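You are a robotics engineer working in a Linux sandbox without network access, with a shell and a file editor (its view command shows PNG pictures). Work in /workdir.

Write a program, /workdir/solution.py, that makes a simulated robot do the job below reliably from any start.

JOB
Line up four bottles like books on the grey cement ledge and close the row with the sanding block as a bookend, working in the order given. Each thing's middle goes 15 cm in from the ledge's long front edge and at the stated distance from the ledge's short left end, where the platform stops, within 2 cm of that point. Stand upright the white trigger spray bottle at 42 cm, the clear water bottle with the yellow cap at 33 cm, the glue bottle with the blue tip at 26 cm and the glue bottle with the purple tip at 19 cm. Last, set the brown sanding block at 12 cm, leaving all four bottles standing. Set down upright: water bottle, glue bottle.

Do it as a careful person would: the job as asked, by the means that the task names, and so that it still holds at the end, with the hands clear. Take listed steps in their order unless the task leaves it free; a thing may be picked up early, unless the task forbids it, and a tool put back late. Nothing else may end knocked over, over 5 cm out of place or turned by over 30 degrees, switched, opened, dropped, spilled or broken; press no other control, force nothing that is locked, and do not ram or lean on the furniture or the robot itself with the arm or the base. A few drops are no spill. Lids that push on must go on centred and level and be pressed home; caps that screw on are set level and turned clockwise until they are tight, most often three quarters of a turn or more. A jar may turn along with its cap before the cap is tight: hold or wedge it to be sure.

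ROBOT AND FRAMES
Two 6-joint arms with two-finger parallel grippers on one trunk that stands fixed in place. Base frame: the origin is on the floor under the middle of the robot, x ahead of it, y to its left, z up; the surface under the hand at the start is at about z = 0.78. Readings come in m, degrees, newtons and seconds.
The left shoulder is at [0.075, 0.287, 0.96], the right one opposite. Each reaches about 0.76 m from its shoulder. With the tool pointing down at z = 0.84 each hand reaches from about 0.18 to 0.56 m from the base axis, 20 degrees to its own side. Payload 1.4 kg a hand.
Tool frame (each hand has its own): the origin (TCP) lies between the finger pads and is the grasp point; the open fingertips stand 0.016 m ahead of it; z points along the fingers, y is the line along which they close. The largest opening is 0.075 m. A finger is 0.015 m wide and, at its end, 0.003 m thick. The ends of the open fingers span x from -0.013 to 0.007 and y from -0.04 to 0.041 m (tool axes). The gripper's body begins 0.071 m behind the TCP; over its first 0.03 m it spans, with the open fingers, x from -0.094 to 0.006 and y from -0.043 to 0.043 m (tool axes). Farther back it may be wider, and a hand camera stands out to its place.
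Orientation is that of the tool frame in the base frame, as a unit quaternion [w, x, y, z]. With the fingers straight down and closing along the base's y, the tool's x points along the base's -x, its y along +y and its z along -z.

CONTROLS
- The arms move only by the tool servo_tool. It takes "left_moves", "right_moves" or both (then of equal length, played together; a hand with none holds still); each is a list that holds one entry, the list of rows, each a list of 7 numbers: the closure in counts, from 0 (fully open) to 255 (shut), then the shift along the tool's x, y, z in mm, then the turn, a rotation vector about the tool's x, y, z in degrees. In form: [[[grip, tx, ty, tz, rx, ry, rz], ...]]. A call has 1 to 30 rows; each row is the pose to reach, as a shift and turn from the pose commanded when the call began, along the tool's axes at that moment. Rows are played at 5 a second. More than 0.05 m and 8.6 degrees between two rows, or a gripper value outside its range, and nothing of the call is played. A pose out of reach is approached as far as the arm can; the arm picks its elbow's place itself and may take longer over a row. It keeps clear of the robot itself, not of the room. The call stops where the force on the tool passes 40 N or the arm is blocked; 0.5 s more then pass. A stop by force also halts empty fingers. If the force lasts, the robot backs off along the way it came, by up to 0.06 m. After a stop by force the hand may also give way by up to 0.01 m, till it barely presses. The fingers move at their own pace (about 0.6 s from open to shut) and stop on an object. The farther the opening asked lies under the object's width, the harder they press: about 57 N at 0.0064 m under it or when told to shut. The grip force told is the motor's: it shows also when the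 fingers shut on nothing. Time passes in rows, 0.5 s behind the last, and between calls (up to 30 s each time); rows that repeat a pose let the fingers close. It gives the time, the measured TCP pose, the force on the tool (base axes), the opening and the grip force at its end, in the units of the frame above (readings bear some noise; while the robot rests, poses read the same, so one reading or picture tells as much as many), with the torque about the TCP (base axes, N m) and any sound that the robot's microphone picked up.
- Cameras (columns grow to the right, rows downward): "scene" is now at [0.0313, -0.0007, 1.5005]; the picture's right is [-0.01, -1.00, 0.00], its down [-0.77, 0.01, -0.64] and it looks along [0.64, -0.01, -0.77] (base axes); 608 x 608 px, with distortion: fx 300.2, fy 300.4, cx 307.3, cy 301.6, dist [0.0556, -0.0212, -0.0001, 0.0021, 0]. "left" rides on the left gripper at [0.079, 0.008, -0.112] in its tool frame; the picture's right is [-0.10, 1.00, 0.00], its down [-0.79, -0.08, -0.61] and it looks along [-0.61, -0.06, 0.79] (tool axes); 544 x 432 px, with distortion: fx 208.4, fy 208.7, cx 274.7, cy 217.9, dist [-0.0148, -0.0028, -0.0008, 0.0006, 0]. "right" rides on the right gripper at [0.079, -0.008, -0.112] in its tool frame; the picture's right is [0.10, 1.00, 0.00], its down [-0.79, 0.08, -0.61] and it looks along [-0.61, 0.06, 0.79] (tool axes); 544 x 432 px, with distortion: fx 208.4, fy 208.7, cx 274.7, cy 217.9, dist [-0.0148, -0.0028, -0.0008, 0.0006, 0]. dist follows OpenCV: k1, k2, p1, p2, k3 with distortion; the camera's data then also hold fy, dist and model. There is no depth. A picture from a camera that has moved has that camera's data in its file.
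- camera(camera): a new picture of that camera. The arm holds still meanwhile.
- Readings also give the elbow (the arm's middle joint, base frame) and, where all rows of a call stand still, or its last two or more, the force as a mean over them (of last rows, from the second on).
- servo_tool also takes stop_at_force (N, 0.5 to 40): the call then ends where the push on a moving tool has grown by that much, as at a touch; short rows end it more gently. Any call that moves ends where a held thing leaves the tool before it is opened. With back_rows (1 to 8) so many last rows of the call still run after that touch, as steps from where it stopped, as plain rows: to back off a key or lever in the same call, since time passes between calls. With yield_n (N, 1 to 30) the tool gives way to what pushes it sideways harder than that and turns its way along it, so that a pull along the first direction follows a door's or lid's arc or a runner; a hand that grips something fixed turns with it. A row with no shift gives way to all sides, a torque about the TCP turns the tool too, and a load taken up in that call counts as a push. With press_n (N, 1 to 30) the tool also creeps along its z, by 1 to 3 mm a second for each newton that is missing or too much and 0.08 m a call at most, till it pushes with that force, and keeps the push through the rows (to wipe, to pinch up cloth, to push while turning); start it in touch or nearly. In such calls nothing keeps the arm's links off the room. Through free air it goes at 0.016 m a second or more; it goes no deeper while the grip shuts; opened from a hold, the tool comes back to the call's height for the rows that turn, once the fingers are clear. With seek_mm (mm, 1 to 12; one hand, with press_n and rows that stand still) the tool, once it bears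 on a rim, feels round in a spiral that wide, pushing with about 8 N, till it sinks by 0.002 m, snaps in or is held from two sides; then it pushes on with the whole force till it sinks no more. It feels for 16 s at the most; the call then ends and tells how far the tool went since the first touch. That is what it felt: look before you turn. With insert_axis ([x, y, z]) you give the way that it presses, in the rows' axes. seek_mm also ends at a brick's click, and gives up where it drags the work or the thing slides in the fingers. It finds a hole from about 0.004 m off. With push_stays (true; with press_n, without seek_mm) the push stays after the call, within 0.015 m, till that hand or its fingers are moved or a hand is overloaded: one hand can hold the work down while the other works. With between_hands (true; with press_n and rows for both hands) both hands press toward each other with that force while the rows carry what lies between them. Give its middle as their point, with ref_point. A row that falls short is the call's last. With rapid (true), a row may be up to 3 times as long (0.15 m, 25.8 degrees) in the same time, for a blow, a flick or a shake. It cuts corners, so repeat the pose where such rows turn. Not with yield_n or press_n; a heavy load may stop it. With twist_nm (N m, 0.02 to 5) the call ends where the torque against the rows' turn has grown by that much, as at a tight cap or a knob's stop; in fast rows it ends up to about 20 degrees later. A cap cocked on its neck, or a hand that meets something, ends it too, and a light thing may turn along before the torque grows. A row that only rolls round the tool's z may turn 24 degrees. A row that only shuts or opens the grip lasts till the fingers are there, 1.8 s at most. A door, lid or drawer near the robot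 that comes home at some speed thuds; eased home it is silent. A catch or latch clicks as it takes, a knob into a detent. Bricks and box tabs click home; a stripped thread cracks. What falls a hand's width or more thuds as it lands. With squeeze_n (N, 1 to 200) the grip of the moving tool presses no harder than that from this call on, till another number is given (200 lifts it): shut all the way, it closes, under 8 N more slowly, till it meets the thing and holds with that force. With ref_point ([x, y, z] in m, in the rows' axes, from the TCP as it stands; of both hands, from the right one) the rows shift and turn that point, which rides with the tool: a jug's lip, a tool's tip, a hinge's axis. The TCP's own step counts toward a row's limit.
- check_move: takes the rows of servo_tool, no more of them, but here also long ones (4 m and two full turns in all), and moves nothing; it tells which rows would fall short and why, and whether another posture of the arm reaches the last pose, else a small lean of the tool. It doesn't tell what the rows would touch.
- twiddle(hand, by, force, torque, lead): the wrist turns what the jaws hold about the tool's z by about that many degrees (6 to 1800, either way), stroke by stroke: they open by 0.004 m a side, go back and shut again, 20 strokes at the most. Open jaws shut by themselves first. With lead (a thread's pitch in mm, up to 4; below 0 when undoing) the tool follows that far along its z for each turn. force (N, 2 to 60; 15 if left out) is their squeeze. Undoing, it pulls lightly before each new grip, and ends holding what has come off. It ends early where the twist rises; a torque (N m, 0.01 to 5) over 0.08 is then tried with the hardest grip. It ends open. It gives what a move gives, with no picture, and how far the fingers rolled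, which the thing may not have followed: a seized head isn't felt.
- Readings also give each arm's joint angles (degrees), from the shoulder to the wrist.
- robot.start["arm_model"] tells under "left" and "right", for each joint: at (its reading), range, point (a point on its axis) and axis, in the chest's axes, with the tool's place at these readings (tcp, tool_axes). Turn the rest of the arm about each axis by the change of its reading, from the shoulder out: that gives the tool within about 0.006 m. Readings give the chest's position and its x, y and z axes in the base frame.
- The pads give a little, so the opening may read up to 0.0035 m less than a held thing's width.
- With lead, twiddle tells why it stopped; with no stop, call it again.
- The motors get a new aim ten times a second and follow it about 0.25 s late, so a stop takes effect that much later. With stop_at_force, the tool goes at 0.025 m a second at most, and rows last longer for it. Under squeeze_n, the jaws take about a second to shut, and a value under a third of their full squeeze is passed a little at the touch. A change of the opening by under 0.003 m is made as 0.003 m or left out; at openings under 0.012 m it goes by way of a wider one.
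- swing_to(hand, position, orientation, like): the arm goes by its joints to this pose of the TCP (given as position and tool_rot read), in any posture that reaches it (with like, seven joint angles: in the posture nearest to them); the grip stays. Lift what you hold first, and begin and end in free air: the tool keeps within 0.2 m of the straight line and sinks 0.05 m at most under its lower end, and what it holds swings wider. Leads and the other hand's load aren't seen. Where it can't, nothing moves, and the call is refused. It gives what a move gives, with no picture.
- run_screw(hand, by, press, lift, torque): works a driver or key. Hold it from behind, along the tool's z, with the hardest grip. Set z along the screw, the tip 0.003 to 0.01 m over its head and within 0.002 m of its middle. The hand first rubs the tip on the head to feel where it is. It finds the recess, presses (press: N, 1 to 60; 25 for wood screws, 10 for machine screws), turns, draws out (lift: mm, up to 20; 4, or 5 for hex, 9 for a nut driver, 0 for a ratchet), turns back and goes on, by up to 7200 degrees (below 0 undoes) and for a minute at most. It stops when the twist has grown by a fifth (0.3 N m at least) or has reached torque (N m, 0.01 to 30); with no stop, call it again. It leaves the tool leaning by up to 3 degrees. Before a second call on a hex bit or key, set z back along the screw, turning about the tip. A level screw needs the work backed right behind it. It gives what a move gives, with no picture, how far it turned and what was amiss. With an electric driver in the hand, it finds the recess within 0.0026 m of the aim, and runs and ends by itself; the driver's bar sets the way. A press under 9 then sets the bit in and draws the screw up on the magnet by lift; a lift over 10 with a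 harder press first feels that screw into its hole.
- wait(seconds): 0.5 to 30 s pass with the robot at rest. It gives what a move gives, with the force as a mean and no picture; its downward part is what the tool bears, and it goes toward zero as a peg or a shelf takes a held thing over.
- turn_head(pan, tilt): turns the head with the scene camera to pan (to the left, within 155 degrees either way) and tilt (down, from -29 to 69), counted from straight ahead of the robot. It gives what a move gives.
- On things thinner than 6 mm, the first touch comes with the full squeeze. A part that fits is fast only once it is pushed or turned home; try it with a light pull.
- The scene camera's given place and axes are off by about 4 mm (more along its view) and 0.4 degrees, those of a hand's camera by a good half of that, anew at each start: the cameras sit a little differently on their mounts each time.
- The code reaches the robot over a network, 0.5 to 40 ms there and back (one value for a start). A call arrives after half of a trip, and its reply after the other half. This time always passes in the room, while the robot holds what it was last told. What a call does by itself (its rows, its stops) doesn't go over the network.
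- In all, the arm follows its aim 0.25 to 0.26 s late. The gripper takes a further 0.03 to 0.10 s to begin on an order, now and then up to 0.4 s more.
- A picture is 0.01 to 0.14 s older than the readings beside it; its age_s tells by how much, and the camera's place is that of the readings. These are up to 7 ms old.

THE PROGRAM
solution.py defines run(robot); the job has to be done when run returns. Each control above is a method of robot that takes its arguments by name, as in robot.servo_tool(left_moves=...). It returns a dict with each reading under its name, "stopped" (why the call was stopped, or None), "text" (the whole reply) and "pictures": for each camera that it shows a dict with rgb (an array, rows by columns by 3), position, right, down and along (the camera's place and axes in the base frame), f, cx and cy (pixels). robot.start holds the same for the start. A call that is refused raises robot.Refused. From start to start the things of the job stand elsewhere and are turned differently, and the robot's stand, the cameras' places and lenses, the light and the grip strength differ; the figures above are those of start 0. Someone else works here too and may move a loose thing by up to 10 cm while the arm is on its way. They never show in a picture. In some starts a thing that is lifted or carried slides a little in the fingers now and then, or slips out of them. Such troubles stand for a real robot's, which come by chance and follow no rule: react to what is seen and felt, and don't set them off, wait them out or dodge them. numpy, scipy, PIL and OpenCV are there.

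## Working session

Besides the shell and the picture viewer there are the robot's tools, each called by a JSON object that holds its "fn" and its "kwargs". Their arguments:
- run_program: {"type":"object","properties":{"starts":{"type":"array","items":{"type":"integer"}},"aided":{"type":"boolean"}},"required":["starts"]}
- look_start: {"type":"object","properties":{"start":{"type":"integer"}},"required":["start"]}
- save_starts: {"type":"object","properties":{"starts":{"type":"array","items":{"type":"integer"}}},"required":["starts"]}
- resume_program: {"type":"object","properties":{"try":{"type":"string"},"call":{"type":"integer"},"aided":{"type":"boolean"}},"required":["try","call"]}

Start 0 reads:
time_s: 0.0
left_position: [0.253, 0.1056, 1.0261]
left_tool_rot: [0.003, 0.001, 1.0, 0.001]
left_force: [-0.6, 0.5, 0.0]
left_moment: [0.0, -0.01, -0.01]
left_grip_width: 0.075
left_finger_force: 0.0
left_joint angles: [39.5, 8.2, 0.0, 85.2, 86.5, 90.2, 39.4]
left_elbow: [0.1048, 0.2631, 1.2208]
right_position: [0.2738, -0.4445, 1.0236]
right_tool_rot: [-0.002, 0.001, 1.0, -0.003]
right_force: [0.2, -0.3, 0.4]
right_moment: [0.01, 0.05, 0.0]
right_grip_width: 0.075
right_finger_force: 0.1
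right_joint angles: [-29.0, 5.8, 0.0, 88.5, 85.7, 90.4, -29.0]
right_elbow: [0.1011, -0.3229, 1.2231]
chest position: [0.0, 0.0001, 0.96]
chest axes: [[1.0, -0.0002, 0.0], [0.0002, 1.0, 0.0], [0.0, 0.0, 1.0]]
head pan, tilt: [-0.5, 50.6]
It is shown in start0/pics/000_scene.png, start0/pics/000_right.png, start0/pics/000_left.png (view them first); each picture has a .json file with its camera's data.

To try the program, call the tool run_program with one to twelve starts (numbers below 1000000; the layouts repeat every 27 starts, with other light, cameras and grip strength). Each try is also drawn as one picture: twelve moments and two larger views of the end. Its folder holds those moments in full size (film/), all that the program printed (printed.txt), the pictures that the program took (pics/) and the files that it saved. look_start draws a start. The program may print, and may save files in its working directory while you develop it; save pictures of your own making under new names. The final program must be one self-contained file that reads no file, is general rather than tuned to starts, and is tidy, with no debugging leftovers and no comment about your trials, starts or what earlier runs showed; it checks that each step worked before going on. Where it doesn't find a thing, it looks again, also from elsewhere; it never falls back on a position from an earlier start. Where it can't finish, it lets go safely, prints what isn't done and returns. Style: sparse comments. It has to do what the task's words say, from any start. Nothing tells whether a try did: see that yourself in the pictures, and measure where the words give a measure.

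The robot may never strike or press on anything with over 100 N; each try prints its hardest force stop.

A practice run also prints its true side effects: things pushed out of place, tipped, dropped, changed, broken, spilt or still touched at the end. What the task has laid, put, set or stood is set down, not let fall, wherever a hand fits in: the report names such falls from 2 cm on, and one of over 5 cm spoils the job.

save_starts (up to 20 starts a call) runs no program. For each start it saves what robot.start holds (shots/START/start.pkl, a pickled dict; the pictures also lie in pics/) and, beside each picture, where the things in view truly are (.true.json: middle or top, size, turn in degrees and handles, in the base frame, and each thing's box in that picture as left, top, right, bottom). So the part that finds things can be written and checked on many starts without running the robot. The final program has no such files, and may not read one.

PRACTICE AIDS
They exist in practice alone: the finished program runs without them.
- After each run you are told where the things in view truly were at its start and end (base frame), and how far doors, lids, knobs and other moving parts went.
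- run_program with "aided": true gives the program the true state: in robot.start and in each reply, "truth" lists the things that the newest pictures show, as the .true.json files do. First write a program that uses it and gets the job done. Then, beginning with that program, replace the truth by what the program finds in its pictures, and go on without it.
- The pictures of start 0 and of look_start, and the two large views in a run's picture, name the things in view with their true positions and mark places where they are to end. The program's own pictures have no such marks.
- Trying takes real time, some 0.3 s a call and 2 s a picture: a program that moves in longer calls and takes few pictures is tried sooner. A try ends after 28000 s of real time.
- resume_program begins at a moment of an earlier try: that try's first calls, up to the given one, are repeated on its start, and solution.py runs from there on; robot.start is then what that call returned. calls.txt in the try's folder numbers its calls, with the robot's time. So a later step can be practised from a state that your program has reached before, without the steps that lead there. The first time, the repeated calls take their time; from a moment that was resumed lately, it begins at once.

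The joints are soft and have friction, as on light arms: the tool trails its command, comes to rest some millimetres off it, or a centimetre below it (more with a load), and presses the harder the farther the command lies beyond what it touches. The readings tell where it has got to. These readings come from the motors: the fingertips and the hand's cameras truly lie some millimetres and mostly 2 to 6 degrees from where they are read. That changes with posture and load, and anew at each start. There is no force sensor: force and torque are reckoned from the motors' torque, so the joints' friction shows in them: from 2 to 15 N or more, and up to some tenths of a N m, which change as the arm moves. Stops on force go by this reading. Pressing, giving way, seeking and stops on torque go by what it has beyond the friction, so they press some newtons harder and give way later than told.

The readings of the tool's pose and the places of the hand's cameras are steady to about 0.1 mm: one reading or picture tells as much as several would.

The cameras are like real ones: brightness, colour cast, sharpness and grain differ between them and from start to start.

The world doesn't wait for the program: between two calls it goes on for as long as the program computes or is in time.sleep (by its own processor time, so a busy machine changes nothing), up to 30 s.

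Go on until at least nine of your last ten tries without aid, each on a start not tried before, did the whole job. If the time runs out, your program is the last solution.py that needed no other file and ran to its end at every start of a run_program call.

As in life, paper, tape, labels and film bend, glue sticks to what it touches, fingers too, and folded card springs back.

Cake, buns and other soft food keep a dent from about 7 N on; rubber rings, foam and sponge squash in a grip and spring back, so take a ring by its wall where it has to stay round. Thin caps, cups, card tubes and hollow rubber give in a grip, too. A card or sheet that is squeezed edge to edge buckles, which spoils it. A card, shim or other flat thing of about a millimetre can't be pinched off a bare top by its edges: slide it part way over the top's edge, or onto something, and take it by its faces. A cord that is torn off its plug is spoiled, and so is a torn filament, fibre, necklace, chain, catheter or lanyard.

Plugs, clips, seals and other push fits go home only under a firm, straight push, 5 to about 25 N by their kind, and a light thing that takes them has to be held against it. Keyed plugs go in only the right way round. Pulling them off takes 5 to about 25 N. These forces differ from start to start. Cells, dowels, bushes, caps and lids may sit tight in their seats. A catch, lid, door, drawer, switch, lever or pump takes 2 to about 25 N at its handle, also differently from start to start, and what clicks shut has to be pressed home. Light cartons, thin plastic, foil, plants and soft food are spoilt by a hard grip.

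```bash
cd /workdir; ls -laR . | head -50; cat start0/pics/*.json; nproc; free -g; python3 -c "import cv2, scipy, numpy; print(cv2.__version__, scipy.__version__, numpy.__version__)"; pip list 2>/dev/null
```

```text
.:
total 16
drwxr-xr-x  4 agent agent 4096 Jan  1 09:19 .
drwxr-xr-x 22 root  root  4096 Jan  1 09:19 ..
drwxr-xr-x  2 agent agent 4096 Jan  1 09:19 pics
drwxr-xr-x  3 agent agent 4096 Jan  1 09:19 start0

./pics:
total 8
drwxr-xr-x 2 agent agent 4096 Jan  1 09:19 .
drwxr-xr-x 4 agent agent 4096 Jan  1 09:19 ..

./start0:
total 12
drwxr-xr-x 3 agent agent 4096 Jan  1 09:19 .
drwxr-xr-x 4 agent agent 4096 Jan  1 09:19 ..
drwxr-xr-x 2 agent agent 4096 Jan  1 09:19 pics

./start0/pics:
total 1136
drwxr-xr-x 2 agent agent   4096 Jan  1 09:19 .
drwxr-xr-x 3 agent agent   4096 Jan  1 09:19 ..
-rw-r--r-- 1 agent agent    275 Jan  1  1970 000_left.json
-rw-r--r-- 1 agent agent 345073 Jan  1  1970 000_left.png
-rw-r--r-- 1 agent agent    279 Jan  1  1970 000_right.json
-rw-r--r-- 1 agent agent 321683 Jan  1  1970 000_right.png
-rw-r--r-- 1 agent agent    276 Jan  1  1970 000_scene.json
-rw-r--r-- 1 agent agent 470179 Jan  1  1970 000_scene.png
{"position": [0.1729, 0.114, 1.138], "right": [0.0984, 0.9952, 0.0028], "down": [0.785, -0.0794, 0.6143], "along": [0.6116, -0.0582, -0.789], "f": 208.4, "cx": 274.7, "cy": 217.9, "fy": 208.7, "dist": [-0.0148, -0.0028, -0.0008, 0.0006, 0], "model": "radial", "age_s": 0.108}{"position": [0.195, -0.4513, 1.1365], "right": [-0.0972, 0.9952, -0.0039], "down": [0.7908, 0.0796, 0.6069], "along": [0.6043, 0.0558, -0.7948], "f": 208.4, "cx": 274.7, "cy": 217.9, "fy": 208.7, "dist": [-0.0148, -0.0028, -0.0008, 0.0006, 0], "model": "radial", "age_s": 0.122}{"position": [0.0313, -0.0007, 1.5005], "right": [-0.0081, -1.0, 0.0], "down": [-0.7722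, 0.0063, -0.6354], "along": [0.6353, -0.0052, -0.7722], "f": 300.2, "cx": 307.3, "cy": 301.6, "fy": 300.4, "dist": [0.0556, -0.0212, -0.0001, 0.0021, 0], "model": "radial", "age_s": 0.124}2
               total        used        free      shared  buff/cache   available
Mem:               3           0           3           0           0           3
Swap:              0           0           0
4.12.0 1.16.1 2.3.5
```

View /workdir/start0/pics/000_scene.png

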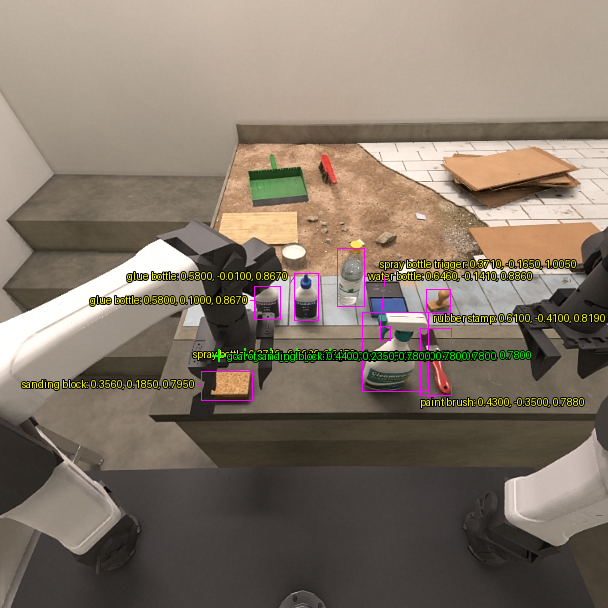

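View /workdir/start0/pics/000_right.png

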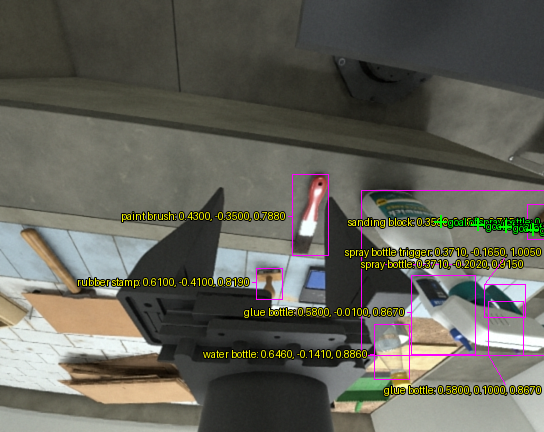

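View /workdir/start0/pics/000_left.png

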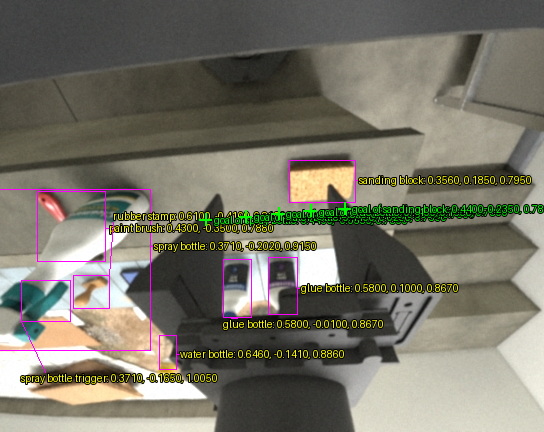

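{"fn": "save_starts", "kwargs": {"starts": [0,1,2,3,4,5,6,7,8,9,10,11,12,13]}}

```text
shots/0: start.pkl, pics/000_scene.true.json, pics/000_right.true.json, pics/000_left.true.json
shots/1: start.pkl, pics/000_scene.true.json, pics/000_right.true.json, pics/000_left.true.json
shots/2: start.pkl, pics/000_scene.true.json, pics/000_right.true.json, pics/000_left.true.json
shots/3: start.pkl, pics/000_scene.true.json, pics/000_right.true.json, pics/000_left.true.json
shots/4: start.pkl, pics/000_scene.true.json, pics/000_right.true.json, pics/000_left.true.json
shots/5: start.pkl, pics/000_scene.true.json, pics/000_right.true.json, pics/000_left.true.json
shots/6: start.pkl, pics/000_scene.true.json, pics/000_right.true.json, pics/000_left.true.json
shots/7: start.pkl, pics/000_scene.true.json, pics/000_right.true.json, pics/000_left.true.json
shots/8: start.pkl, pics/000_scene.true.json, pics/000_right.true.json, pics/000_left.true.json
shots/9: start.pkl, pics/000_scene.true.json, pics/000_right.true.json, pics/000_left.true.json
shots/10: start.pkl, pics/000_scene.true.json, pics/000_right.true.json, pics/000_left.true.json
shots/11: start.pkl, pics/000_scene.true.json, pics/000_right.true.json, pics/000_left.true.json
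shots/12: start.pkl, pics/000_scene.true.json, pics/000_right.true.json, pics/000_left.true.json
shots/13: start.pkl, pics/000_scene.true.json, pics/000_right.true.json, pics/000_left.true.json
```

```bash
cd /workdir; ls -R shots/0; cat shots/0/pics/000_scene.true.json; echo; python3 -c "
import pickle
s=pickle.load(open('shots/0/start.pkl','rb'))
for k,v in s.items():
    if k=='pictures':
        for c,p in v.items():
            print(c,{a:(b.shape if hasattr(b,'shape') else b) for a,b in p.items()})
    else: print(k,':',v)
"
```

```text
shots/0:
pics
start.pkl

shots/0/pics:
000_left.json
000_left.png
000_left.true.json
000_right.json
000_right.png
000_right.true.json
000_scene.json
000_scene.png
000_scene.true.json
{"time_s": 0.0, "things": [{"name": "spray bottle", "centre": [0.371, -0.202, 0.915], "size": [0.111, 0.058, 0.27], "yaw": -90.0, "tilt": 0, "foot_top_z": [0.78, 1.05], "box": [362, 312, 428, 391]}, {"name": "cement end", "top": [0.51, 0.08, 0.78], "size": [0.48, 0.38], "yaw": -90.0}, {"name": "water bottle", "centre": [0.646, -0.141, 0.886], "size": [0.064, 0.064, 0.213], "yaw": 89.0, "tilt": 0, "foot_top_z": [0.78, 0.993], "box": [337, 248, 364, 306]}, {"name": "glue bottle", "centre": [0.58, -0.01, 0.867], "size": [0.066, 0.042, 0.175], "yaw": -90.0, "tilt": 0, "foot_top_z": [0.78, 0.955], "box": [294, 273, 318, 320]}, {"name": "glue bottle", "centre": [0.58, 0.1, 0.867], "size": [0.066, 0.042, 0.175], "yaw": -90.0, "tilt": 0, "foot_top_z": [0.78, 0.955], "box": [254, 286, 280, 319]}, {"name": "sanding block", "centre": [0.356, 0.185, 0.795], "size": [0.11, 0.062, 0.03], "yaw": -90.0, "tilt": 0, "foot_top_z": [0.78, 0.81], "box": [201, 371, 252, 400]}, {"name": "spray bottle trigger", "centre": [0.371, -0.165, 1.005], "handles": [[0.371, -0.158, 1.0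]], "moves": "turns", "axis": [-1.0, 0.0, 0.0], "pivot": [0.371, -0.169, 1.028], "now": -0.0, "shut_open": [0.0, 20.0], "box": [380, 326, 390, 340]}, {"name": "paint brush", "centre": [0.43, -0.35, 0.788], "size": [0.185, 0.035, 0.017], "yaw": 0.0, "tilt": 0, "foot_top_z": [0.78, 0.797], "handles": [[0.375, -0.35, 0.788]], "box": [420, 328, 451, 395]}, {"name": "rubber stamp", "centre": [0.61, -0.41, 0.819], "size": [0.062, 0.032, 0.078], "yaw": -75.0, "tilt": 0, "foot_top_z": [0.78, 0.858], "handles": [[0.61, -0.41, 0.841]], "box": [426, 289, 450, 312]}]}
stopped : None
text : time_s: 0.0
left_position: [0.253, 0.1056, 1.0261]
left_tool_rot: [0.003, 0.001, 1.0, 0.001]
left_force: [-0.6, 0.5, 0.0]
left_moment: [0.0, -0.01, -0.01]
left_grip_width: 0.075
left_finger_force: 0.0
left_joint angles: [39.5, 8.2, 0.0, 85.2, 86.5, 90.2, 39.4]
left_elbow: [0.1048, 0.2631, 1.2208]
right_position: [0.2738, -0.4445, 1.0236]
right_tool_rot: [-0.002, 0.001, 1.0, -0.003]
right_force: [0.2, -0.3, 0.4]
right_moment: [0.01, 0.05, 0.0]
right_grip_width: 0.075
right_finger_force: 0.1
right_joint angles: [-29.0, 5.8, 0.0, 88.5, 85.7, 90.4, -29.0]
right_elbow: [0.1011, -0.3229, 1.2231]
chest position: [0.0, 0.0001, 0.96]
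chest axes: [[1.0, -0.0002, 0.0], [0.0002, 1.0, 0.0], [0.0, 0.0, 1.0]]
head pan, tilt: [-0.5, 50.6]
time_s : 0.0
left_position : [0.253, 0.1056, 1.0261]
left_tool_rot : [0.003, 0.001, 1.0, 0.001]
left_force : [-0.6, 0.5, 0.0]
left_moment : [0.0, -0.01, -0.01]
left_grip_width : 0.075
left_finger_force : 0.0
left_joint angles : [39.5, 8.2, 0.0, 85.2, 86.5, 90.2, 39.4]
left_elbow : [0.1048, 0.2631, 1.2208]
right_position : [0.2738, -0.4445, 1.0236]
right_tool_rot : [-0.002, 0.001, 1.0, -0.003]
right_force : [0.2, -0.3, 0.4]
right_moment : [0.01, 0.05, 0.0]
right_grip_width : 0.075
right_finger_force : 0.1
right_joint angles : [-29.0, 5.8, 0.0, 88.5, 85.7, 90.4, -29.0]
right_elbow : [0.1011, -0.3229, 1.2231]
chest position : [0.0, 0.0001, 0.96]
chest axes : [[1.0, -0.0002, 0.0], [0.0002, 1.0, 0.0], [0.0, 0.0, 1.0]]
head pan, tilt : [-0.5, 50.6]
scene {'position': (3,), 'right': (3,), 'down': (3,), 'along': (3,), 'f': 300.2, 'cx': 307.3, 'cy': 301.6, 'fy': 300.4, 'dist': (5,), 'model': 'radial', 'age_s': 0.124, 'rgb': (608, 608, 3)}
right {'position': (3,), 'right': (3,), 'down': (3,), 'along': (3,), 'f': 208.4, 'cx': 274.7, 'cy': 217.9, 'fy': 208.7, 'dist': (5,), 'model': 'radial', 'age_s': 0.122, 'rgb': (432, 544, 3)}
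left {'position': (3,), 'right': (3,), 'down': (3,), 'along': (3,), 'f': 208.4, 'cx': 274.7, 'cy': 217.9, 'fy': 208.7, 'dist': (5,), 'model': 'radial', 'age_s': 0.108, 'rgb': (432, 544, 3)}
arm_model : {'left': {'at': [39.49, 8.22, 0.0, 85.17, 86.46, 90.25, 39.41], 'range': [[-148.0, 173.0], [-88.0, 118.0], [0.0, 0.0], [2.0, 175.0], [-88.0, 88.0], [2.0, 178.0], [-118.0, 118.0]], 'point': [[0.06, 0.3, -0.0409], [0.0754, 0.2873, 0.0], [0.0754, 0.2873, 0.0], [0.1045, 0.2633, 0.2613], [0.296, 0.1054, 0.3067], [0.3267, 0.0802, 0.2328], [0.2964, 0.1054, 0.1974]], 'axis': [[0.0, 0.0, -1.0], [0.636, 0.7717, 0.0], [0.0, 0.0, 0.0], [0.636, 0.7717, 0.0], [0.636, 0.7717, 0.0], [0.7717, -0.636, 0.0026], [-0.0048, -0.0017, 1.0]], 'slides': [False, False, False, False, False, False, False], 'tcp': [0.253, 0.1057, 0.0662], 'tool_axes': [[-1.0, 0.0016, -0.0048], [0.0015, 1.0, 0.0017], [0.0048, 0.0017, -1.0]]}, 'right': {'at': [-29.03, 5.84, 0.0, 88.52, 85.71, 90.39, -28.99], 'range': [[-148.0, 173.0], [-88.0, 118.0], [0.0, 0.0], [2.0, 175.0], [-88.0, 88.0], [2.0, 178.0], [-118.0, 118.0]], 'point': [[0.06, -0.3, -0.0409], [0.0775, -0.3097, 0.0], [0.0775, -0.3097, 0.0], [0.101, -0.3227, 0.2626], [0.3186, -0.4435, 0.3038], [0.353, -0.4626, 0.2298], [0.3183, -0.4437, 0.1945]], 'axis': [[0.0, 0.0, 1.0], [0.4853, 0.8743, 0.0], [0.0, 0.0, 0.0], [0.4853, 0.8743, 0.0], [0.4853, 0.8743, 0.0], [-0.8743, 0.4853, 0.0012], [-0.0043, -0.0054, -1.0]], 'slides': [False, False, False, False, False, False, False], 'tcp': [0.2738, -0.4443, 0.0637], 'tool_axes': [[-1.0, 0.0007, 0.0043], [0.0007, 1.0, -0.0054], [-0.0043, -0.0054, -1.0]]}}
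```

{"fn": "save_starts", "kwargs": {"starts": [14,15,16,17,18,19,20,21,22,23,24,25,26]}}

```text
shots/14: start.pkl, pics/000_scene.true.json, pics/000_right.true.json, pics/000_left.true.json
shots/15: start.pkl, pics/000_scene.true.json, pics/000_right.true.json, pics/000_left.true.json
shots/16: start.pkl, pics/000_scene.true.json, pics/000_right.true.json, pics/000_left.true.json
shots/17: start.pkl, pics/000_scene.true.json, pics/000_right.true.json, pics/000_left.true.json
shots/18: start.pkl, pics/000_scene.true.json, pics/000_right.true.json, pics/000_left.true.json
shots/19: start.pkl, pics/000_scene.true.json, pics/000_right.true.json, pics/000_left.true.json
shots/20: start.pkl, pics/000_scene.true.json, pics/000_right.true.json, pics/000_left.true.json
shots/21: start.pkl, pics/000_scene.true.json, pics/000_right.true.json, pics/000_left.true.json
shots/22: start.pkl, pics/000_scene.true.json, pics/000_right.true.json, pics/000_left.true.json
shots/23: start.pkl, pics/000_scene.true.json, pics/000_right.true.json, pics/000_left.true.json
shots/24: start.pkl, pics/000_scene.true.json, pics/000_right.true.json, pics/000_left.true.json
shots/25: start.pkl, pics/000_scene.true.json, pics/000_right.true.json, pics/000_left.true.json
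shots/26: start.pkl, pics/000_scene.true.json, pics/000_right.true.json, pics/000_left.true.json
```

```bash
cd /workdir; cat > lst.py <<'E'
import json,pickle,sys
for i in range(27):
    s=pickle.load(open(f'shots/{i}/start.pkl','rb'))
    th={}
    print('==',i,s['left_position'],s['right_position'],s['head pan, tilt'], s['chest position'], s['pictures']['scene']['position'], s['pictures']['scene']['f'],s['pictures']['left']['f'])
    for c in ['scene','left','right']:
        for t in json.load(open(f'shots/{i}/pics/000_{c}.true.json'))['things']:
            k=(t['name'],str(t.get('centre',t.get('top'))))
            if k not in th:
                th[k]=t
                if 'trigger' in t['name']: continue
                print('  ',c[0],t['name'],t.get('centre',t.get('top')),t.get('size'),t.get('yaw'),t.get('tilt'))
E
python3 lst.py
```

```text
== 0 [0.253, 0.1056, 1.0261] [0.2738, -0.4445, 1.0236] [-0.5, 50.6] [0.0, 0.0001, 0.96] [ 3.1300e-02 -7.0000e-04  1.5005e+00] 300.2 208.4
   s spray bottle [0.371, -0.202, 0.915] [0.111, 0.058, 0.27] -90.0 0
   s cement end [0.51, 0.08, 0.78] [0.48, 0.38] -90.0 None
   s water bottle [0.646, -0.141, 0.886] [0.064, 0.064, 0.213] 89.0 0
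   s glue bottle [0.58, -0.01, 0.867] [0.066, 0.042, 0.175] -90.0 0
   s glue bottle [0.58, 0.1, 0.867] [0.066, 0.042, 0.175] -90.0 0
   s sanding block [0.356, 0.185, 0.795] [0.11, 0.062, 0.03] -90.0 0
   s paint brush [0.43, -0.35, 0.788] [0.185, 0.035, 0.017] 0.0 0
   s rubber stamp [0.61, -0.41, 0.819] [0.062, 0.032, 0.078] -75.0 0
== 1 [0.2889, 0.1696, 1.0259] [0.3982, -0.2997, 0.8858] [-5.0, 55.1] [0.0001, 0.0001, 0.9599] [ 0.0264 -0.0063  1.4945] 253.2 208.4
   s spray bottle [0.466, -0.203, 0.915] [0.111, 0.058, 0.27] -90.0 0
   s cement end [0.51, 0.13, 0.78] [0.48, 0.38] -90.0 None
   s water bottle [0.57, -0.07, 0.886] [0.064, 0.064, 0.213] -90.0 0
   s glue bottle [0.58, 0.04, 0.867] [0.066, 0.042, 0.175] -90.0 0
   s glue bottle [0.58, 0.15, 0.867] [0.066, 0.042, 0.175] -90.0 0
   s sanding block [0.337, 0.098, 0.795] [0.11, 0.062, 0.03] -90.0 0
   s paint brush [0.43, -0.3, 0.788] [0.185, 0.035, 0.017] 0.0 0
   s rubber stamp [0.61, -0.36, 0.819] [0.062, 0.032, 0.078] -75.0 0
   s ink pad [0.64, -0.21, 0.788] [0.11, 0.144, 0.016] -90.0 0
   s lid [0.57, -0.07, 0.99] [0.032, 0.032, 0.013] -90.0 0
   s tile shard [0.791, -0.297, 0.775] [0.083, 0.081, 0.005] -90.0 0
   s mortar lump [0.797, -0.226, 0.783] [0.058, 0.037, 0.021] -90.0 0
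== 2 [0.2871, 0.1722, 1.0261] [0.2742, -0.4458, 1.0245] [5.9, 46.0] [0.0001, -0.0, 0.96] [0.0349 0.0083 1.5067] 266.1 208.4
   s spray bottle [0.498, -0.166, 0.915] [0.111, 0.058, 0.27] -90.0 0
   s cement end [0.56, 0.08, 0.78] [0.48, 0.38] -90.0 None
   s water bottle [0.598, -0.137, 0.886] [0.064, 0.064, 0.213] 95.0 0
   s glue bottle [0.63, -0.01, 0.867] [0.066, 0.042, 0.175] -90.0 0
   s glue bottle [0.63, 0.1, 0.867] [0.066, 0.042, 0.175] -90.0 0
   s sanding block [0.413, 0.184, 0.795] [0.11, 0.062, 0.03] -90.0 0
   s paint brush [0.48, -0.35, 0.788] [0.185, 0.035, 0.017] 0.0 0
   s lid [0.598, -0.137, 0.99] [0.032, 0.032, 0.013] 94.0 0
   s rubber stamp [0.66, -0.41, 0.819] [0.062, 0.032, 0.078] -75.0 0
== 3 [0.2618, 0.0803, 1.027] [0.2566, -0.4725, 1.0246] [-6.5, 53.0] [0.0, -0.0001, 0.9601] [ 0.0284 -0.0085  1.4972] 257.9 208.4
   s spray bottle [0.433, -0.307, 0.915] [0.111, 0.058, 0.27] -90.0 0
   s cement end [0.56, 0.03, 0.78] [0.48, 0.38] -90.0 None
   s water bottle [0.691, -0.183, 0.886] [0.064, 0.064, 0.213] 91.0 0
   s glue bottle [0.63, -0.06, 0.867] [0.066, 0.042, 0.175] -90.0 0
   s glue bottle [0.63, 0.05, 0.867] [0.066, 0.042, 0.175] -90.0 0
   s sanding block [0.395, 0.09, 0.795] [0.11, 0.062, 0.03] -90.0 0
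   s paint brush [0.48, -0.4, 0.788] [0.185, 0.035, 0.017] 0.0 0
== 4 [0.2565, 0.0962, 1.0266] [0.2714, -0.4558, 1.0245] [0.7, 53.6] [-0.0, -0.0, 0.9603] [2.8300e-02 1.0000e-03 1.4964e+00] 268.7 208.4
   s spray bottle [0.447, -0.252, 0.915] [0.111, 0.058, 0.27] -90.0 0
   s cement end [0.51, 0.08, 0.78] [0.48, 0.38] -90.0 None
   s water bottle [0.622, -0.125, 0.886] [0.064, 0.064, 0.213] -86.0 0
   s glue bottle [0.58, -0.01, 0.867] [0.066, 0.042, 0.175] -90.0 0
   s glue bottle [0.58, 0.1, 0.867] [0.066, 0.042, 0.175] -90.0 0
   s sanding block [0.322, 0.059, 0.795] [0.11, 0.062, 0.03] -90.0 0
   s paint brush [0.43, -0.35, 0.788] [0.185, 0.035, 0.017] 0.0 0
   s rubber stamp [0.61, -0.41, 0.819] [0.062, 0.032, 0.078] -75.0 0
   s lid [0.622, -0.125, 0.99] [0.032, 0.032, 0.013] -86.0 0
== 5 [0.249, 0.1154, 1.0258] [0.3989, -0.2995, 0.8847] [-1.6, 55.8] [-0.0001, 0.0002, 0.9599] [ 0.0259 -0.002   1.4937] 264.1 208.4
   s spray bottle [0.551, -0.138, 0.915] [0.111, 0.058, 0.27] -90.0 0
   s cement end [0.61, 0.08, 0.78] [0.48, 0.38] -90.0 None
   s water bottle [0.686, -0.093, 0.886] [0.064, 0.064, 0.213] -180.0 0
   s glue bottle [0.68, -0.01, 0.867] [0.066, 0.042, 0.175] -90.0 0
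   s glue bottle [0.68, 0.1, 0.867] [0.066, 0.042, 0.175] -90.0 0
   s sanding block [0.453, 0.207, 0.795] [0.11, 0.062, 0.03] -90.0 0
   s paint brush [0.53, -0.35, 0.788] [0.185, 0.035, 0.017] 0.0 0
   s rubber stamp [0.71, -0.41, 0.819] [0.062, 0.032, 0.078] -75.0 0
   s ink pad [0.74, -0.26, 0.788] [0.11, 0.144, 0.016] -90.0 0
   s lid [0.686, -0.093, 0.99] [0.032, 0.032, 0.013] -180.0 0
== 6 [0.248, 0.1178, 1.0256] [0.3063, -0.3008, 0.8841] [5.5, 53.0] [-0.0, -0.0001, 0.9601] [0.0285 0.0072 1.4972] 251.6 208.4
   s spray bottle [0.445, -0.206, 0.915] [0.111, 0.058, 0.27] -90.0 0
   s cement end [0.61, 0.13, 0.78] [0.48, 0.38] -90.0 None
   s water bottle [0.719, -0.067, 0.886] [0.064, 0.064, 0.213] -1.0 0
   s glue bottle [0.68, 0.04, 0.867] [0.066, 0.042, 0.175] -90.0 0
   s glue bottle [0.68, 0.15, 0.867] [0.066, 0.042, 0.175] -90.0 0
   s sanding block [0.418, 0.055, 0.795] [0.11, 0.062, 0.03] -90.0 0
   s paint brush [0.53, -0.3, 0.788] [0.185, 0.035, 0.017] 0.0 0
   s rubber stamp [0.71, -0.36, 0.819] [0.062, 0.032, 0.078] -75.0 0
   s ink pad [0.74, -0.21, 0.788] [0.11, 0.144, 0.016] -90.0 0
== 7 [0.2516, 0.0993, 1.0263] [0.2715, -0.4499, 1.0246] [-2.1, 58.6] [0.0, -0.0002, 0.9602] [ 0.0229 -0.0025  1.4902] 270.8 208.4
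   s spray bottle [0.5, -0.173, 0.915] [0.111, 0.058, 0.27] -90.0 0
   s cement end [0.56, 0.08, 0.78] [0.48, 0.38] -90.0 None
   s water bottle [0.62, -0.12, 0.886] [0.064, 0.064, 0.213] -90.0 0
   s glue bottle [0.63, -0.01, 0.867] [0.066, 0.042, 0.175] -90.0 0
   s glue bottle [0.63, 0.1, 0.867] [0.066, 0.042, 0.175] -90.0 0
   s sanding block [0.4, 0.066, 0.795] [0.11, 0.062, 0.03] -90.0 0
   s paint brush [0.48, -0.35, 0.788] [0.185, 0.035, 0.017] 0.0 0
   s lid [0.62, -0.12, 0.99] [0.032, 0.032, 0.013] -90.0 0
   s rubber stamp [0.66, -0.41, 0.819] [0.062, 0.032, 0.078] -75.0 0
== 8 [0.2516, 0.1046, 1.0262] [0.2749, -0.4446, 1.0229] [4.2, 59.3] [0.0002, -0.0, 0.96] [0.0219 0.005  1.4893] 292.7 208.4
   s spray bottle [0.526, -0.161, 0.915] [0.111, 0.058, 0.27] -90.0 0
   s cement end [0.56, 0.08, 0.78] [0.48, 0.38] -90.0 None
   s water bottle [0.62, -0.12, 0.886] [0.064, 0.064, 0.213] -90.0 0
   s glue bottle [0.63, -0.01, 0.867] [0.066, 0.042, 0.175] -90.0 0
   s glue bottle [0.63, 0.1, 0.867] [0.066, 0.042, 0.175] -90.0 0
   s sanding block [0.405, 0.182, 0.795] [0.11, 0.062, 0.03] -90.0 0
   s paint brush [0.48, -0.35, 0.788] [0.185, 0.035, 0.017] 0.0 0
   s lid [0.62, -0.12, 0.99] [0.032, 0.032, 0.013] -90.0 0
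   s rubber stamp [0.66, -0.41, 0.819] [0.062, 0.032, 0.078] -75.0 0
== 9 [0.2949, 0.1534, 1.0268] [0.2694, -0.4522, 1.0232] [-2.8, 44.5] [-0.0001, -0.0001, 0.96] [ 0.0365 -0.0041  1.5089] 269.0 208.4
   s spray bottle [0.468, -0.192, 0.915] [0.111, 0.058, 0.27] -90.0 0
   s cement end [0.56, 0.08, 0.78] [0.48, 0.38] -90.0 None
   s water bottle [0.596, -0.103, 0.886] [0.064, 0.064, 0.213] -2.0 0
   s glue bottle [0.63, -0.01, 0.867] [0.066, 0.042, 0.175] -90.0 0
   s glue bottle [0.63, 0.1, 0.867] [0.066, 0.042, 0.175] -90.0 0
   s sanding block [0.393, 0.005, 0.795] [0.11, 0.062, 0.03] -90.0 0
   s paint brush [0.48, -0.35, 0.788] [0.185, 0.035, 0.017] 0.0 0
   s lid [0.596, -0.103, 0.99] [0.032, 0.032, 0.013] -2.0 0
   s rubber stamp [0.66, -0.41, 0.819] [0.062, 0.032, 0.078] -75.0 0
== 10 [0.2953, 0.1542, 1.0264] [0.2761, -0.4427, 1.024] [7.7, 59.9] [0.0, 0.0001, 0.96] [0.0208 0.009  1.4886] 282.7 208.4
   s spray bottle [0.522, -0.139, 0.915] [0.111, 0.058, 0.27] -90.0 0
   s cement end [0.56, 0.08, 0.78] [0.48, 0.38] -90.0 None
   s water bottle [0.62, -0.12, 0.886] [0.064, 0.064, 0.213] -90.0 0
   s glue bottle [0.63, -0.01, 0.867] [0.066, 0.042, 0.175] -90.0 0
   s glue bottle [0.63, 0.1, 0.867] [0.066, 0.042, 0.175] -90.0 0
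   s sanding block [0.395, 0.195, 0.795] [0.11, 0.062, 0.03] -90.0 0
   s paint brush [0.48, -0.35, 0.788] [0.185, 0.035, 0.017] 0.0 0
   s lid [0.62, -0.12, 0.99] [0.032, 0.032, 0.013] -90.0 0
   s rubber stamp [0.66, -0.41, 0.819] [0.062, 0.032, 0.078] -75.0 0
== 11 [0.3002, 0.1474, 1.0263] [0.274, -0.4453, 1.0239] [5.8, 60.9] [0.0001, -0.0001, 0.9599] [0.0198 0.0068 1.4874] 253.5 208.4
   s spray bottle [0.401, -0.197, 0.915] [0.111, 0.058, 0.27] -90.0 0
   s cement end [0.51, 0.08, 0.78] [0.48, 0.38] -90.0 None
   s water bottle [0.616, -0.094, 0.886] [0.064, 0.064, 0.213] 93.0 0
   s glue bottle [0.58, -0.01, 0.867] [0.066, 0.042, 0.175] -90.0 0
   s glue bottle [0.58, 0.1, 0.867] [0.066, 0.042, 0.175] -90.0 0
   s sanding block [0.326, 0.11, 0.795] [0.11, 0.062, 0.03] -90.0 0
   s paint brush [0.43, -0.35, 0.788] [0.185, 0.035, 0.017] 0.0 0
   s lid [0.616, -0.094, 0.99] [0.032, 0.032, 0.013] 93.0 0
   s rubber stamp [0.61, -0.41, 0.819] [0.062, 0.032, 0.078] -75.0 0
== 12 [0.2915, 0.1626, 1.0263] [0.3992, -0.301, 0.8843] [2.0, 59.9] [0.0, 0.0, 0.96] [0.0213 0.0024 1.4886] 300.2 208.4
   s spray bottle [0.379, -0.143, 0.915] [0.111, 0.058, 0.27] -90.0 0
   s cement end [0.51, 0.13, 0.78] [0.48, 0.38] -90.0 None
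   s water bottle [0.561, -0.096, 0.886] [0.064, 0.064, 0.213] -88.0 0
   s glue bottle [0.58, 0.04, 0.867] [0.066, 0.042, 0.175] -90.0 0
   s glue bottle [0.58, 0.15, 0.867] [0.066, 0.042, 0.175] -90.0 0
   s sanding block [0.329, 0.251, 0.795] [0.11, 0.062, 0.03] -90.0 0
   s paint brush [0.43, -0.3, 0.788] [0.185, 0.035, 0.017] 0.0 0
   s rubber stamp [0.61, -0.36, 0.819] [0.062, 0.032, 0.078] -75.0 0
   s ink pad [0.64, -0.21, 0.788] [0.11, 0.144, 0.016] -90.0 0
   s lid [0.561, -0.096, 0.99] [0.032, 0.032, 0.013] -88.0 0
   s tile shard [0.791, -0.297, 0.775] [0.083, 0.081, 0.005] -90.0 0
   s mortar lump [0.797, -0.226, 0.783] [0.058, 0.037, 0.021] -90.0 0
== 13 [0.2557, 0.0985, 1.0261] [0.2566, -0.4672, 1.023] [-5.7, 48.5] [0.0, -0.0001, 0.9599] [ 0.0327 -0.0078  1.5032] 298.5 208.4
   s spray bottle [0.531, -0.277, 0.915] [0.111, 0.058, 0.27] -90.0 0
   s cement end [0.61, 0.03, 0.78] [0.48, 0.38] -90.0 None
   s water bottle [0.685, -0.141, 0.886] [0.064, 0.064, 0.213] -5.0 0
   s glue bottle [0.68, -0.06, 0.867] [0.066, 0.042, 0.175] -90.0 0
   s glue bottle [0.68, 0.05, 0.867] [0.066, 0.042, 0.175] -90.0 0
   s sanding block [0.416, 0.057, 0.795] [0.11, 0.062, 0.03] -90.0 0
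   s paint brush [0.53, -0.4, 0.788] [0.185, 0.035, 0.017] 0.0 0
== 14 [0.2902, 0.1683, 1.0264] [0.3978, -0.3008, 0.8848] [4.9, 48.7] [0.0001, -0.0, 0.9601] [0.0328 0.0067 1.503 ] 270.7 208.4
   s spray bottle [0.447, -0.157, 0.915] [0.111, 0.058, 0.27] -90.0 0
   s cement end [0.56, 0.08, 0.78] [0.48, 0.38] -90.0 None
   s water bottle [0.611, -0.097, 0.886] [0.064, 0.064, 0.213] -89.0 0
   s glue bottle [0.63, -0.01, 0.867] [0.066, 0.042, 0.175] -90.0 0
   s glue bottle [0.63, 0.1, 0.867] [0.066, 0.042, 0.175] -90.0 0
   s sanding block [0.415, 0.163, 0.795] [0.11, 0.062, 0.03] -90.0 0
   s paint brush [0.48, -0.35, 0.788] [0.185, 0.035, 0.017] 0.0 0
   s ink pad [0.69, -0.26, 0.788] [0.11, 0.144, 0.016] -90.0 0
   s rubber stamp [0.66, -0.41, 0.819] [0.062, 0.032, 0.078] -75.0 0
   s lid [0.611, -0.097, 0.99] [0.032, 0.032, 0.013] -89.0 0
   s tile shard [0.841, -0.347, 0.775] [0.083, 0.081, 0.005] -90.0 0
== 15 [0.2458, 0.1162, 1.0261] [0.4967, -0.2988, 0.8824] [-0.1, 53.5] [0.0, -0.0001, 0.96] [ 2.8400e-02 -1.0000e-04  1.4966e+00] 302.0 208.4
   s spray bottle [0.392, -0.22, 0.915] [0.111, 0.058, 0.27] -90.0 0
   s cement end [0.51, 0.08, 0.78] [0.48, 0.38] -90.0 None
   s water bottle [0.59, -0.101, 0.886] [0.064, 0.064, 0.213] 1.0 0
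   s glue bottle [0.58, -0.01, 0.867] [0.066, 0.042, 0.175] -90.0 0
   s glue bottle [0.58, 0.1, 0.867] [0.066, 0.042, 0.175] -90.0 0
   s sanding block [0.323, 0.084, 0.795] [0.11, 0.062, 0.03] -90.0 0
   s paint brush [0.43, -0.35, 0.788] [0.185, 0.035, 0.017] 0.0 0
   s ink pad [0.64, -0.26, 0.788] [0.11, 0.144, 0.016] -90.0 0
   s rubber stamp [0.61, -0.41, 0.819] [0.062, 0.032, 0.078] -75.0 0
   s lid [0.59, -0.101, 0.99] [0.032, 0.032, 0.013] 0.0 0
   s tile shard [0.791, -0.347, 0.775] [0.083, 0.081, 0.005] -90.0 0
   s mortar lump [0.797, -0.276, 0.783] [0.058, 0.037, 0.021] -90.0 0
   s mortar lump [0.845, -0.341, 0.778] [0.028, 0.024, 0.011] -90.0 0
   s tile shard [0.923, -0.216, 0.775] [0.032, 0.038, 0.005] -90.0 0
== 16 [0.2942, 0.1588, 1.026] [0.2781, -0.4426, 1.0225] [0.1, 49.2] [0.0001, 0.0002, 0.9601] [3.2500e-02 1.0000e-04 1.5023e+00] 293.7 208.4
   s spray bottle [0.406, -0.136, 0.915] [0.111, 0.058, 0.27] -90.0 0
   s cement end [0.56, 0.08, 0.78] [0.48, 0.38] -90.0 None
   s water bottle [0.627, -0.096, 0.886] [0.064, 0.064, 0.213] -90.0 0
   s glue bottle [0.63, -0.01, 0.867] [0.066, 0.042, 0.175] -90.0 0
   s glue bottle [0.63, 0.1, 0.867] [0.066, 0.042, 0.175] -90.0 0
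   s sanding block [0.39, 0.2, 0.795] [0.11, 0.062, 0.03] -90.0 0
   s paint brush [0.48, -0.35, 0.788] [0.185, 0.035, 0.017] 0.0 0
   s lid [0.627, -0.096, 0.99] [0.032, 0.032, 0.013] -90.0 0
   s rubber stamp [0.66, -0.41, 0.819] [0.062, 0.032, 0.078] -75.0 0
== 17 [0.2889, 0.1676, 1.0251] [0.2705, -0.4502, 1.0237] [-3.9, 54.2] [0.0001, 0.0001, 0.9601] [ 0.0276 -0.005   1.4957] 309.1 208.4
   s spray bottle [0.486, -0.26, 0.915] [0.111, 0.058, 0.27] -90.0 0
   s cement end [0.56, 0.08, 0.78] [0.48, 0.38] -90.0 None
   s water bottle [0.609, -0.128, 0.886] [0.064, 0.064, 0.213] 2.0 0
   s glue bottle [0.63, -0.01, 0.867] [0.066, 0.042, 0.175] -90.0 0
   s glue bottle [0.63, 0.1, 0.867] [0.066, 0.042, 0.175] -90.0 0
   s sanding block [0.412, 0.134, 0.795] [0.11, 0.062, 0.03] -90.0 0
   s paint brush [0.48, -0.35, 0.788] [0.185, 0.035, 0.017] 0.0 0
   s lid [0.609, -0.128, 0.99] [0.032, 0.032, 0.013] 2.0 0
   s rubber stamp [0.66, -0.41, 0.819] [0.062, 0.032, 0.078] -75.0 0
== 18 [0.2845, 0.1739, 1.0264] [0.2746, -0.4464, 1.0249] [-1.2, 59.5] [0.0001, 0.0, 0.96] [ 2.1800e-02 -1.4000e-03  1.4891e+00] 277.6 208.4
   s spray bottle [0.412, -0.202, 0.915] [0.111, 0.058, 0.27] -90.0 0
   s cement end [0.56, 0.08, 0.78] [0.48, 0.38] -90.0 None
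   s water bottle [0.593, -0.106, 0.886] [0.064, 0.064, 0.213] -92.0 0
   s glue bottle [0.63, -0.01, 0.867] [0.066, 0.042, 0.175] -90.0 0
   s glue bottle [0.63, 0.1, 0.867] [0.066, 0.042, 0.175] -90.0 0
   s sanding block [0.367, 0.168, 0.795] [0.11, 0.062, 0.03] -90.0 0
   s paint brush [0.48, -0.35, 0.788] [0.185, 0.035, 0.017] 0.0 0
   s lid [0.593, -0.106, 0.99] [0.032, 0.032, 0.013] -92.0 0
   s rubber stamp [0.66, -0.41, 0.819] [0.062, 0.032, 0.078] -75.0 0
== 19 [0.251, 0.1089, 1.0255] [0.2701, -0.4514, 1.0254] [-2.9, 54.7] [-0.0001, 0.0001, 0.9599] [ 0.0271 -0.0037  1.495 ] 299.7 208.4
   s spray bottle [0.502, -0.191, 0.915] [0.111, 0.058, 0.27] -90.0 0
   s cement end [0.56, 0.08, 0.78] [0.48, 0.38] -90.0 None
   s water bottle [0.603, -0.133, 0.886] [0.064, 0.064, 0.213] -91.0 0
   s glue bottle [0.63, -0.01, 0.867] [0.066, 0.042, 0.175] -90.0 0
   s glue bottle [0.63, 0.1, 0.867] [0.066, 0.042, 0.175] -90.0 0
   s sanding block [0.399, 0.062, 0.795] [0.11, 0.062, 0.03] -90.0 0
   s paint brush [0.48, -0.35, 0.788] [0.185, 0.035, 0.017] 0.0 0
   s lid [0.603, -0.133, 0.99] [0.032, 0.032, 0.013] -91.0 0
== 20 [0.2845, 0.1762, 1.026] [0.2707, -0.45, 1.0255] [3.0, 50.2] [0.0001, -0.0, 0.9601] [0.0316 0.004  1.501 ] 286.3 208.4
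   s spray bottle [0.566, -0.218, 0.915] [0.111, 0.058, 0.27] -90.0 0
   s cement end [0.61, 0.08, 0.78] [0.48, 0.38] -90.0 None
   s water bottle [0.67, -0.12, 0.886] [0.064, 0.064, 0.213] -90.0 0
   s glue bottle [0.68, -0.01, 0.867] [0.066, 0.042, 0.175] -90.0 0
   s glue bottle [0.68, 0.1, 0.867] [0.066, 0.042, 0.175] -90.0 0
   s sanding block [0.436, 0.131, 0.795] [0.11, 0.062, 0.03] -90.0 0
   s paint brush [0.53, -0.35, 0.788] [0.185, 0.035, 0.017] 0.0 0
== 21 [0.2507, 0.1128, 1.0263] [0.2766, -0.4433, 1.0236] [0.4, 55.5] [0.0001, -0.0, 0.9601] [2.620e-02 5.000e-04 1.494e+00] 263.1 208.4
   s spray bottle [0.447, -0.148, 0.915] [0.111, 0.058, 0.27] -90.0 0
   s cement end [0.56, 0.08, 0.78] [0.48, 0.38] -90.0 None
   s water bottle [0.619, -0.104, 0.886] [0.064, 0.064, 0.213] -88.0 0
   s glue bottle [0.63, -0.01, 0.867] [0.066, 0.042, 0.175] -90.0 0
   s glue bottle [0.63, 0.1, 0.867] [0.066, 0.042, 0.175] -90.0 0
   s sanding block [0.404, 0.199, 0.795] [0.11, 0.062, 0.03] -90.0 0
   s paint brush [0.48, -0.35, 0.788] [0.185, 0.035, 0.017] 0.0 0
   s lid [0.619, -0.104, 0.99] [0.032, 0.032, 0.013] -88.0 0
   s rubber stamp [0.66, -0.41, 0.819] [0.062, 0.032, 0.078] -75.0 0
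== 22 [0.2923, 0.1596, 1.0263] [0.398, -0.3033, 0.8846] [1.5, 50.9] [-0.0001, 0.0, 0.9599] [0.0309 0.002  1.5   ] 277.7 208.4
   s spray bottle [0.431, -0.161, 0.915] [0.111, 0.058, 0.27] -90.0 0
   s cement end [0.56, 0.13, 0.78] [0.48, 0.38] -90.0 None
   s water bottle [0.692, -0.037, 0.886] [0.064, 0.064, 0.213] -180.0 0
   s glue bottle [0.63, 0.04, 0.867] [0.066, 0.042, 0.175] -90.0 0
   s glue bottle [0.63, 0.15, 0.867] [0.066, 0.042, 0.175] -90.0 0
   s sanding block [0.4, 0.216, 0.795] [0.11, 0.062, 0.03] -90.0 0
   s paint brush [0.48, -0.3, 0.788] [0.185, 0.035, 0.017] 0.0 0
   s rubber stamp [0.66, -0.36, 0.819] [0.062, 0.032, 0.078] -75.0 0
   s ink pad [0.69, -0.21, 0.788] [0.11, 0.144, 0.016] -90.0 0
   s lid [0.692, -0.037, 0.99] [0.032, 0.032, 0.013] -180.0 0
   s tile shard [0.841, -0.297, 0.775] [0.083, 0.081, 0.005] -90.0 0
== 23 [0.2702, 0.1936, 1.0261] [0.3987, -0.2994, 0.8843] [17.2, 56.0] [-0.0001, 0.0002, 0.9602] [0.0226 0.0212 1.4934] 252.2 208.4
   s spray bottle [0.474, -0.091, 0.915] [0.111, 0.058, 0.27] -90.0 0
   s cement end [0.56, 0.13, 0.78] [0.48, 0.38] -90.0 None
   s water bottle [0.722, -0.045, 0.886] [0.064, 0.064, 0.213] -175.0 0
   s glue bottle [0.63, 0.04, 0.867] [0.066, 0.042, 0.175] -90.0 0
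   s glue bottle [0.63, 0.15, 0.867] [0.066, 0.042, 0.175] -90.0 0
   s sanding block [0.388, 0.134, 0.795] [0.11, 0.062, 0.03] -90.0 0
   s paint brush [0.48, -0.3, 0.788] [0.185, 0.035, 0.017] 0.0 0
   s rubber stamp [0.66, -0.36, 0.819] [0.062, 0.032, 0.078] -75.0 0
   s ink pad [0.69, -0.21, 0.788] [0.11, 0.144, 0.016] -90.0 0
   s lid [0.722, -0.045, 0.99] [0.032, 0.032, 0.013] -175.0 0
   s tile shard [0.841, -0.297, 0.775] [0.083, 0.081, 0.005] -90.0 0
== 24 [0.286, 0.1738, 1.0265] [0.2702, -0.4506, 1.0238] [-0.4, 50.8] [-0.0001, 0.0, 0.96] [ 3.1000e-02 -5.0000e-04  1.5001e+00] 262.8 208.4
   s spray bottle [0.433, -0.261, 0.915] [0.111, 0.058, 0.27] -90.0 0
   s cement end [0.56, 0.08, 0.78] [0.48, 0.38] -90.0 None
   s water bottle [0.636, -0.118, 0.886] [0.064, 0.064, 0.213] -85.0 0
   s glue bottle [0.63, -0.01, 0.867] [0.066, 0.042, 0.175] -90.0 0
   s glue bottle [0.63, 0.1, 0.867] [0.066, 0.042, 0.175] -90.0 0
   s sanding block [0.412, 0.128, 0.795] [0.11, 0.062, 0.03] -90.0 0
   s paint brush [0.48, -0.35, 0.788] [0.185, 0.035, 0.017] 0.0 0
   s rubber stamp [0.66, -0.41, 0.819] [0.062, 0.032, 0.078] -75.0 0
== 25 [0.2464, 0.1144, 1.0264] [0.2588, -0.4637, 1.0235] [-8.1, 52.6] [-0.0001, -0.0, 0.9599] [ 0.0285 -0.0106  1.4978] 260.3 208.4
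   s spray bottle [0.456, -0.191, 0.915] [0.111, 0.058, 0.27] -90.0 0
   s cement end [0.56, 0.03, 0.78] [0.48, 0.38] -90.0 None
   s water bottle [0.663, -0.163, 0.886] [0.064, 0.064, 0.213] -1.0 0
   s glue bottle [0.63, -0.06, 0.867] [0.066, 0.042, 0.175] -90.0 0
   s glue bottle [0.63, 0.05, 0.867] [0.066, 0.042, 0.175] -90.0 0
   s sanding block [0.399, 0.088, 0.795] [0.11, 0.062, 0.03] -90.0 0
   s paint brush [0.48, -0.4, 0.788] [0.185, 0.035, 0.017] 0.0 0
== 26 [0.28, 0.181, 1.0259] [0.3968, -0.2994, 0.8845] [10.5, 56.0] [-0.0001, -0.0001, 0.9601] [0.0246 0.0131 1.4934] 256.2 208.4
   s spray bottle [0.451, -0.158, 0.915] [0.111, 0.058, 0.27] -90.0 0
   s cement end [0.56, 0.13, 0.78] [0.48, 0.38] -90.0 None
   s water bottle [0.6, -0.09, 0.886] [0.064, 0.064, 0.213] -94.0 0
   s glue bottle [0.63, 0.04, 0.867] [0.066, 0.042, 0.175] -90.0 0
   s glue bottle [0.63, 0.15, 0.867] [0.066, 0.042, 0.175] -90.0 0
   s sanding block [0.384, 0.214, 0.795] [0.11, 0.062, 0.03] -90.0 0
   s paint brush [0.48, -0.3, 0.788] [0.185, 0.035, 0.017] 0.0 0
   s rubber stamp [0.66, -0.36, 0.819] [0.062, 0.032, 0.078] -75.0 0
   s ink pad [0.69, -0.21, 0.788] [0.11, 0.144, 0.016] -90.0 0
   s lid [0.6, -0.09, 0.99] [0.032, 0.032, 0.013] -94.0 0
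   s tile shard [0.841, -0.297, 0.775] [0.083, 0.081, 0.005] -90.0 0
```

```bash
cd /workdir; mkdir -p v; cat > mont.py <<'E'
import cv2,sys,numpy as np
def mont(ims,cols):
    h=max(i.shape[0] for i in ims);w=max(i.shape[1] for i in ims)
    rows=(len(ims)+cols-1)//cols
    o=np.zeros((rows*h,cols*w,3),np.uint8)
    for k,i in enumerate(ims):
        o[(k//cols)*h:(k//cols)*h+i.shape[0],(k%cols)*w:(k%cols)*w+i.shape[1]]=i
    return o
E
python3 -c "
from mont import *
cv2.imwrite('v/a.png',mont([cv2.imread(f'shots/{i}/pics/000_scene.png') for i in [1,2,3,5,6,13]],3))
im=cv2.imread('shots/0/pics/000_scene.png')
cv2.imwrite('v/b.png',cv2.resize(im[200:460,130:530],None,fx=4,fy=4,interpolation=cv2.INTER_CUBIC))
"
```

```text
(no output)
```

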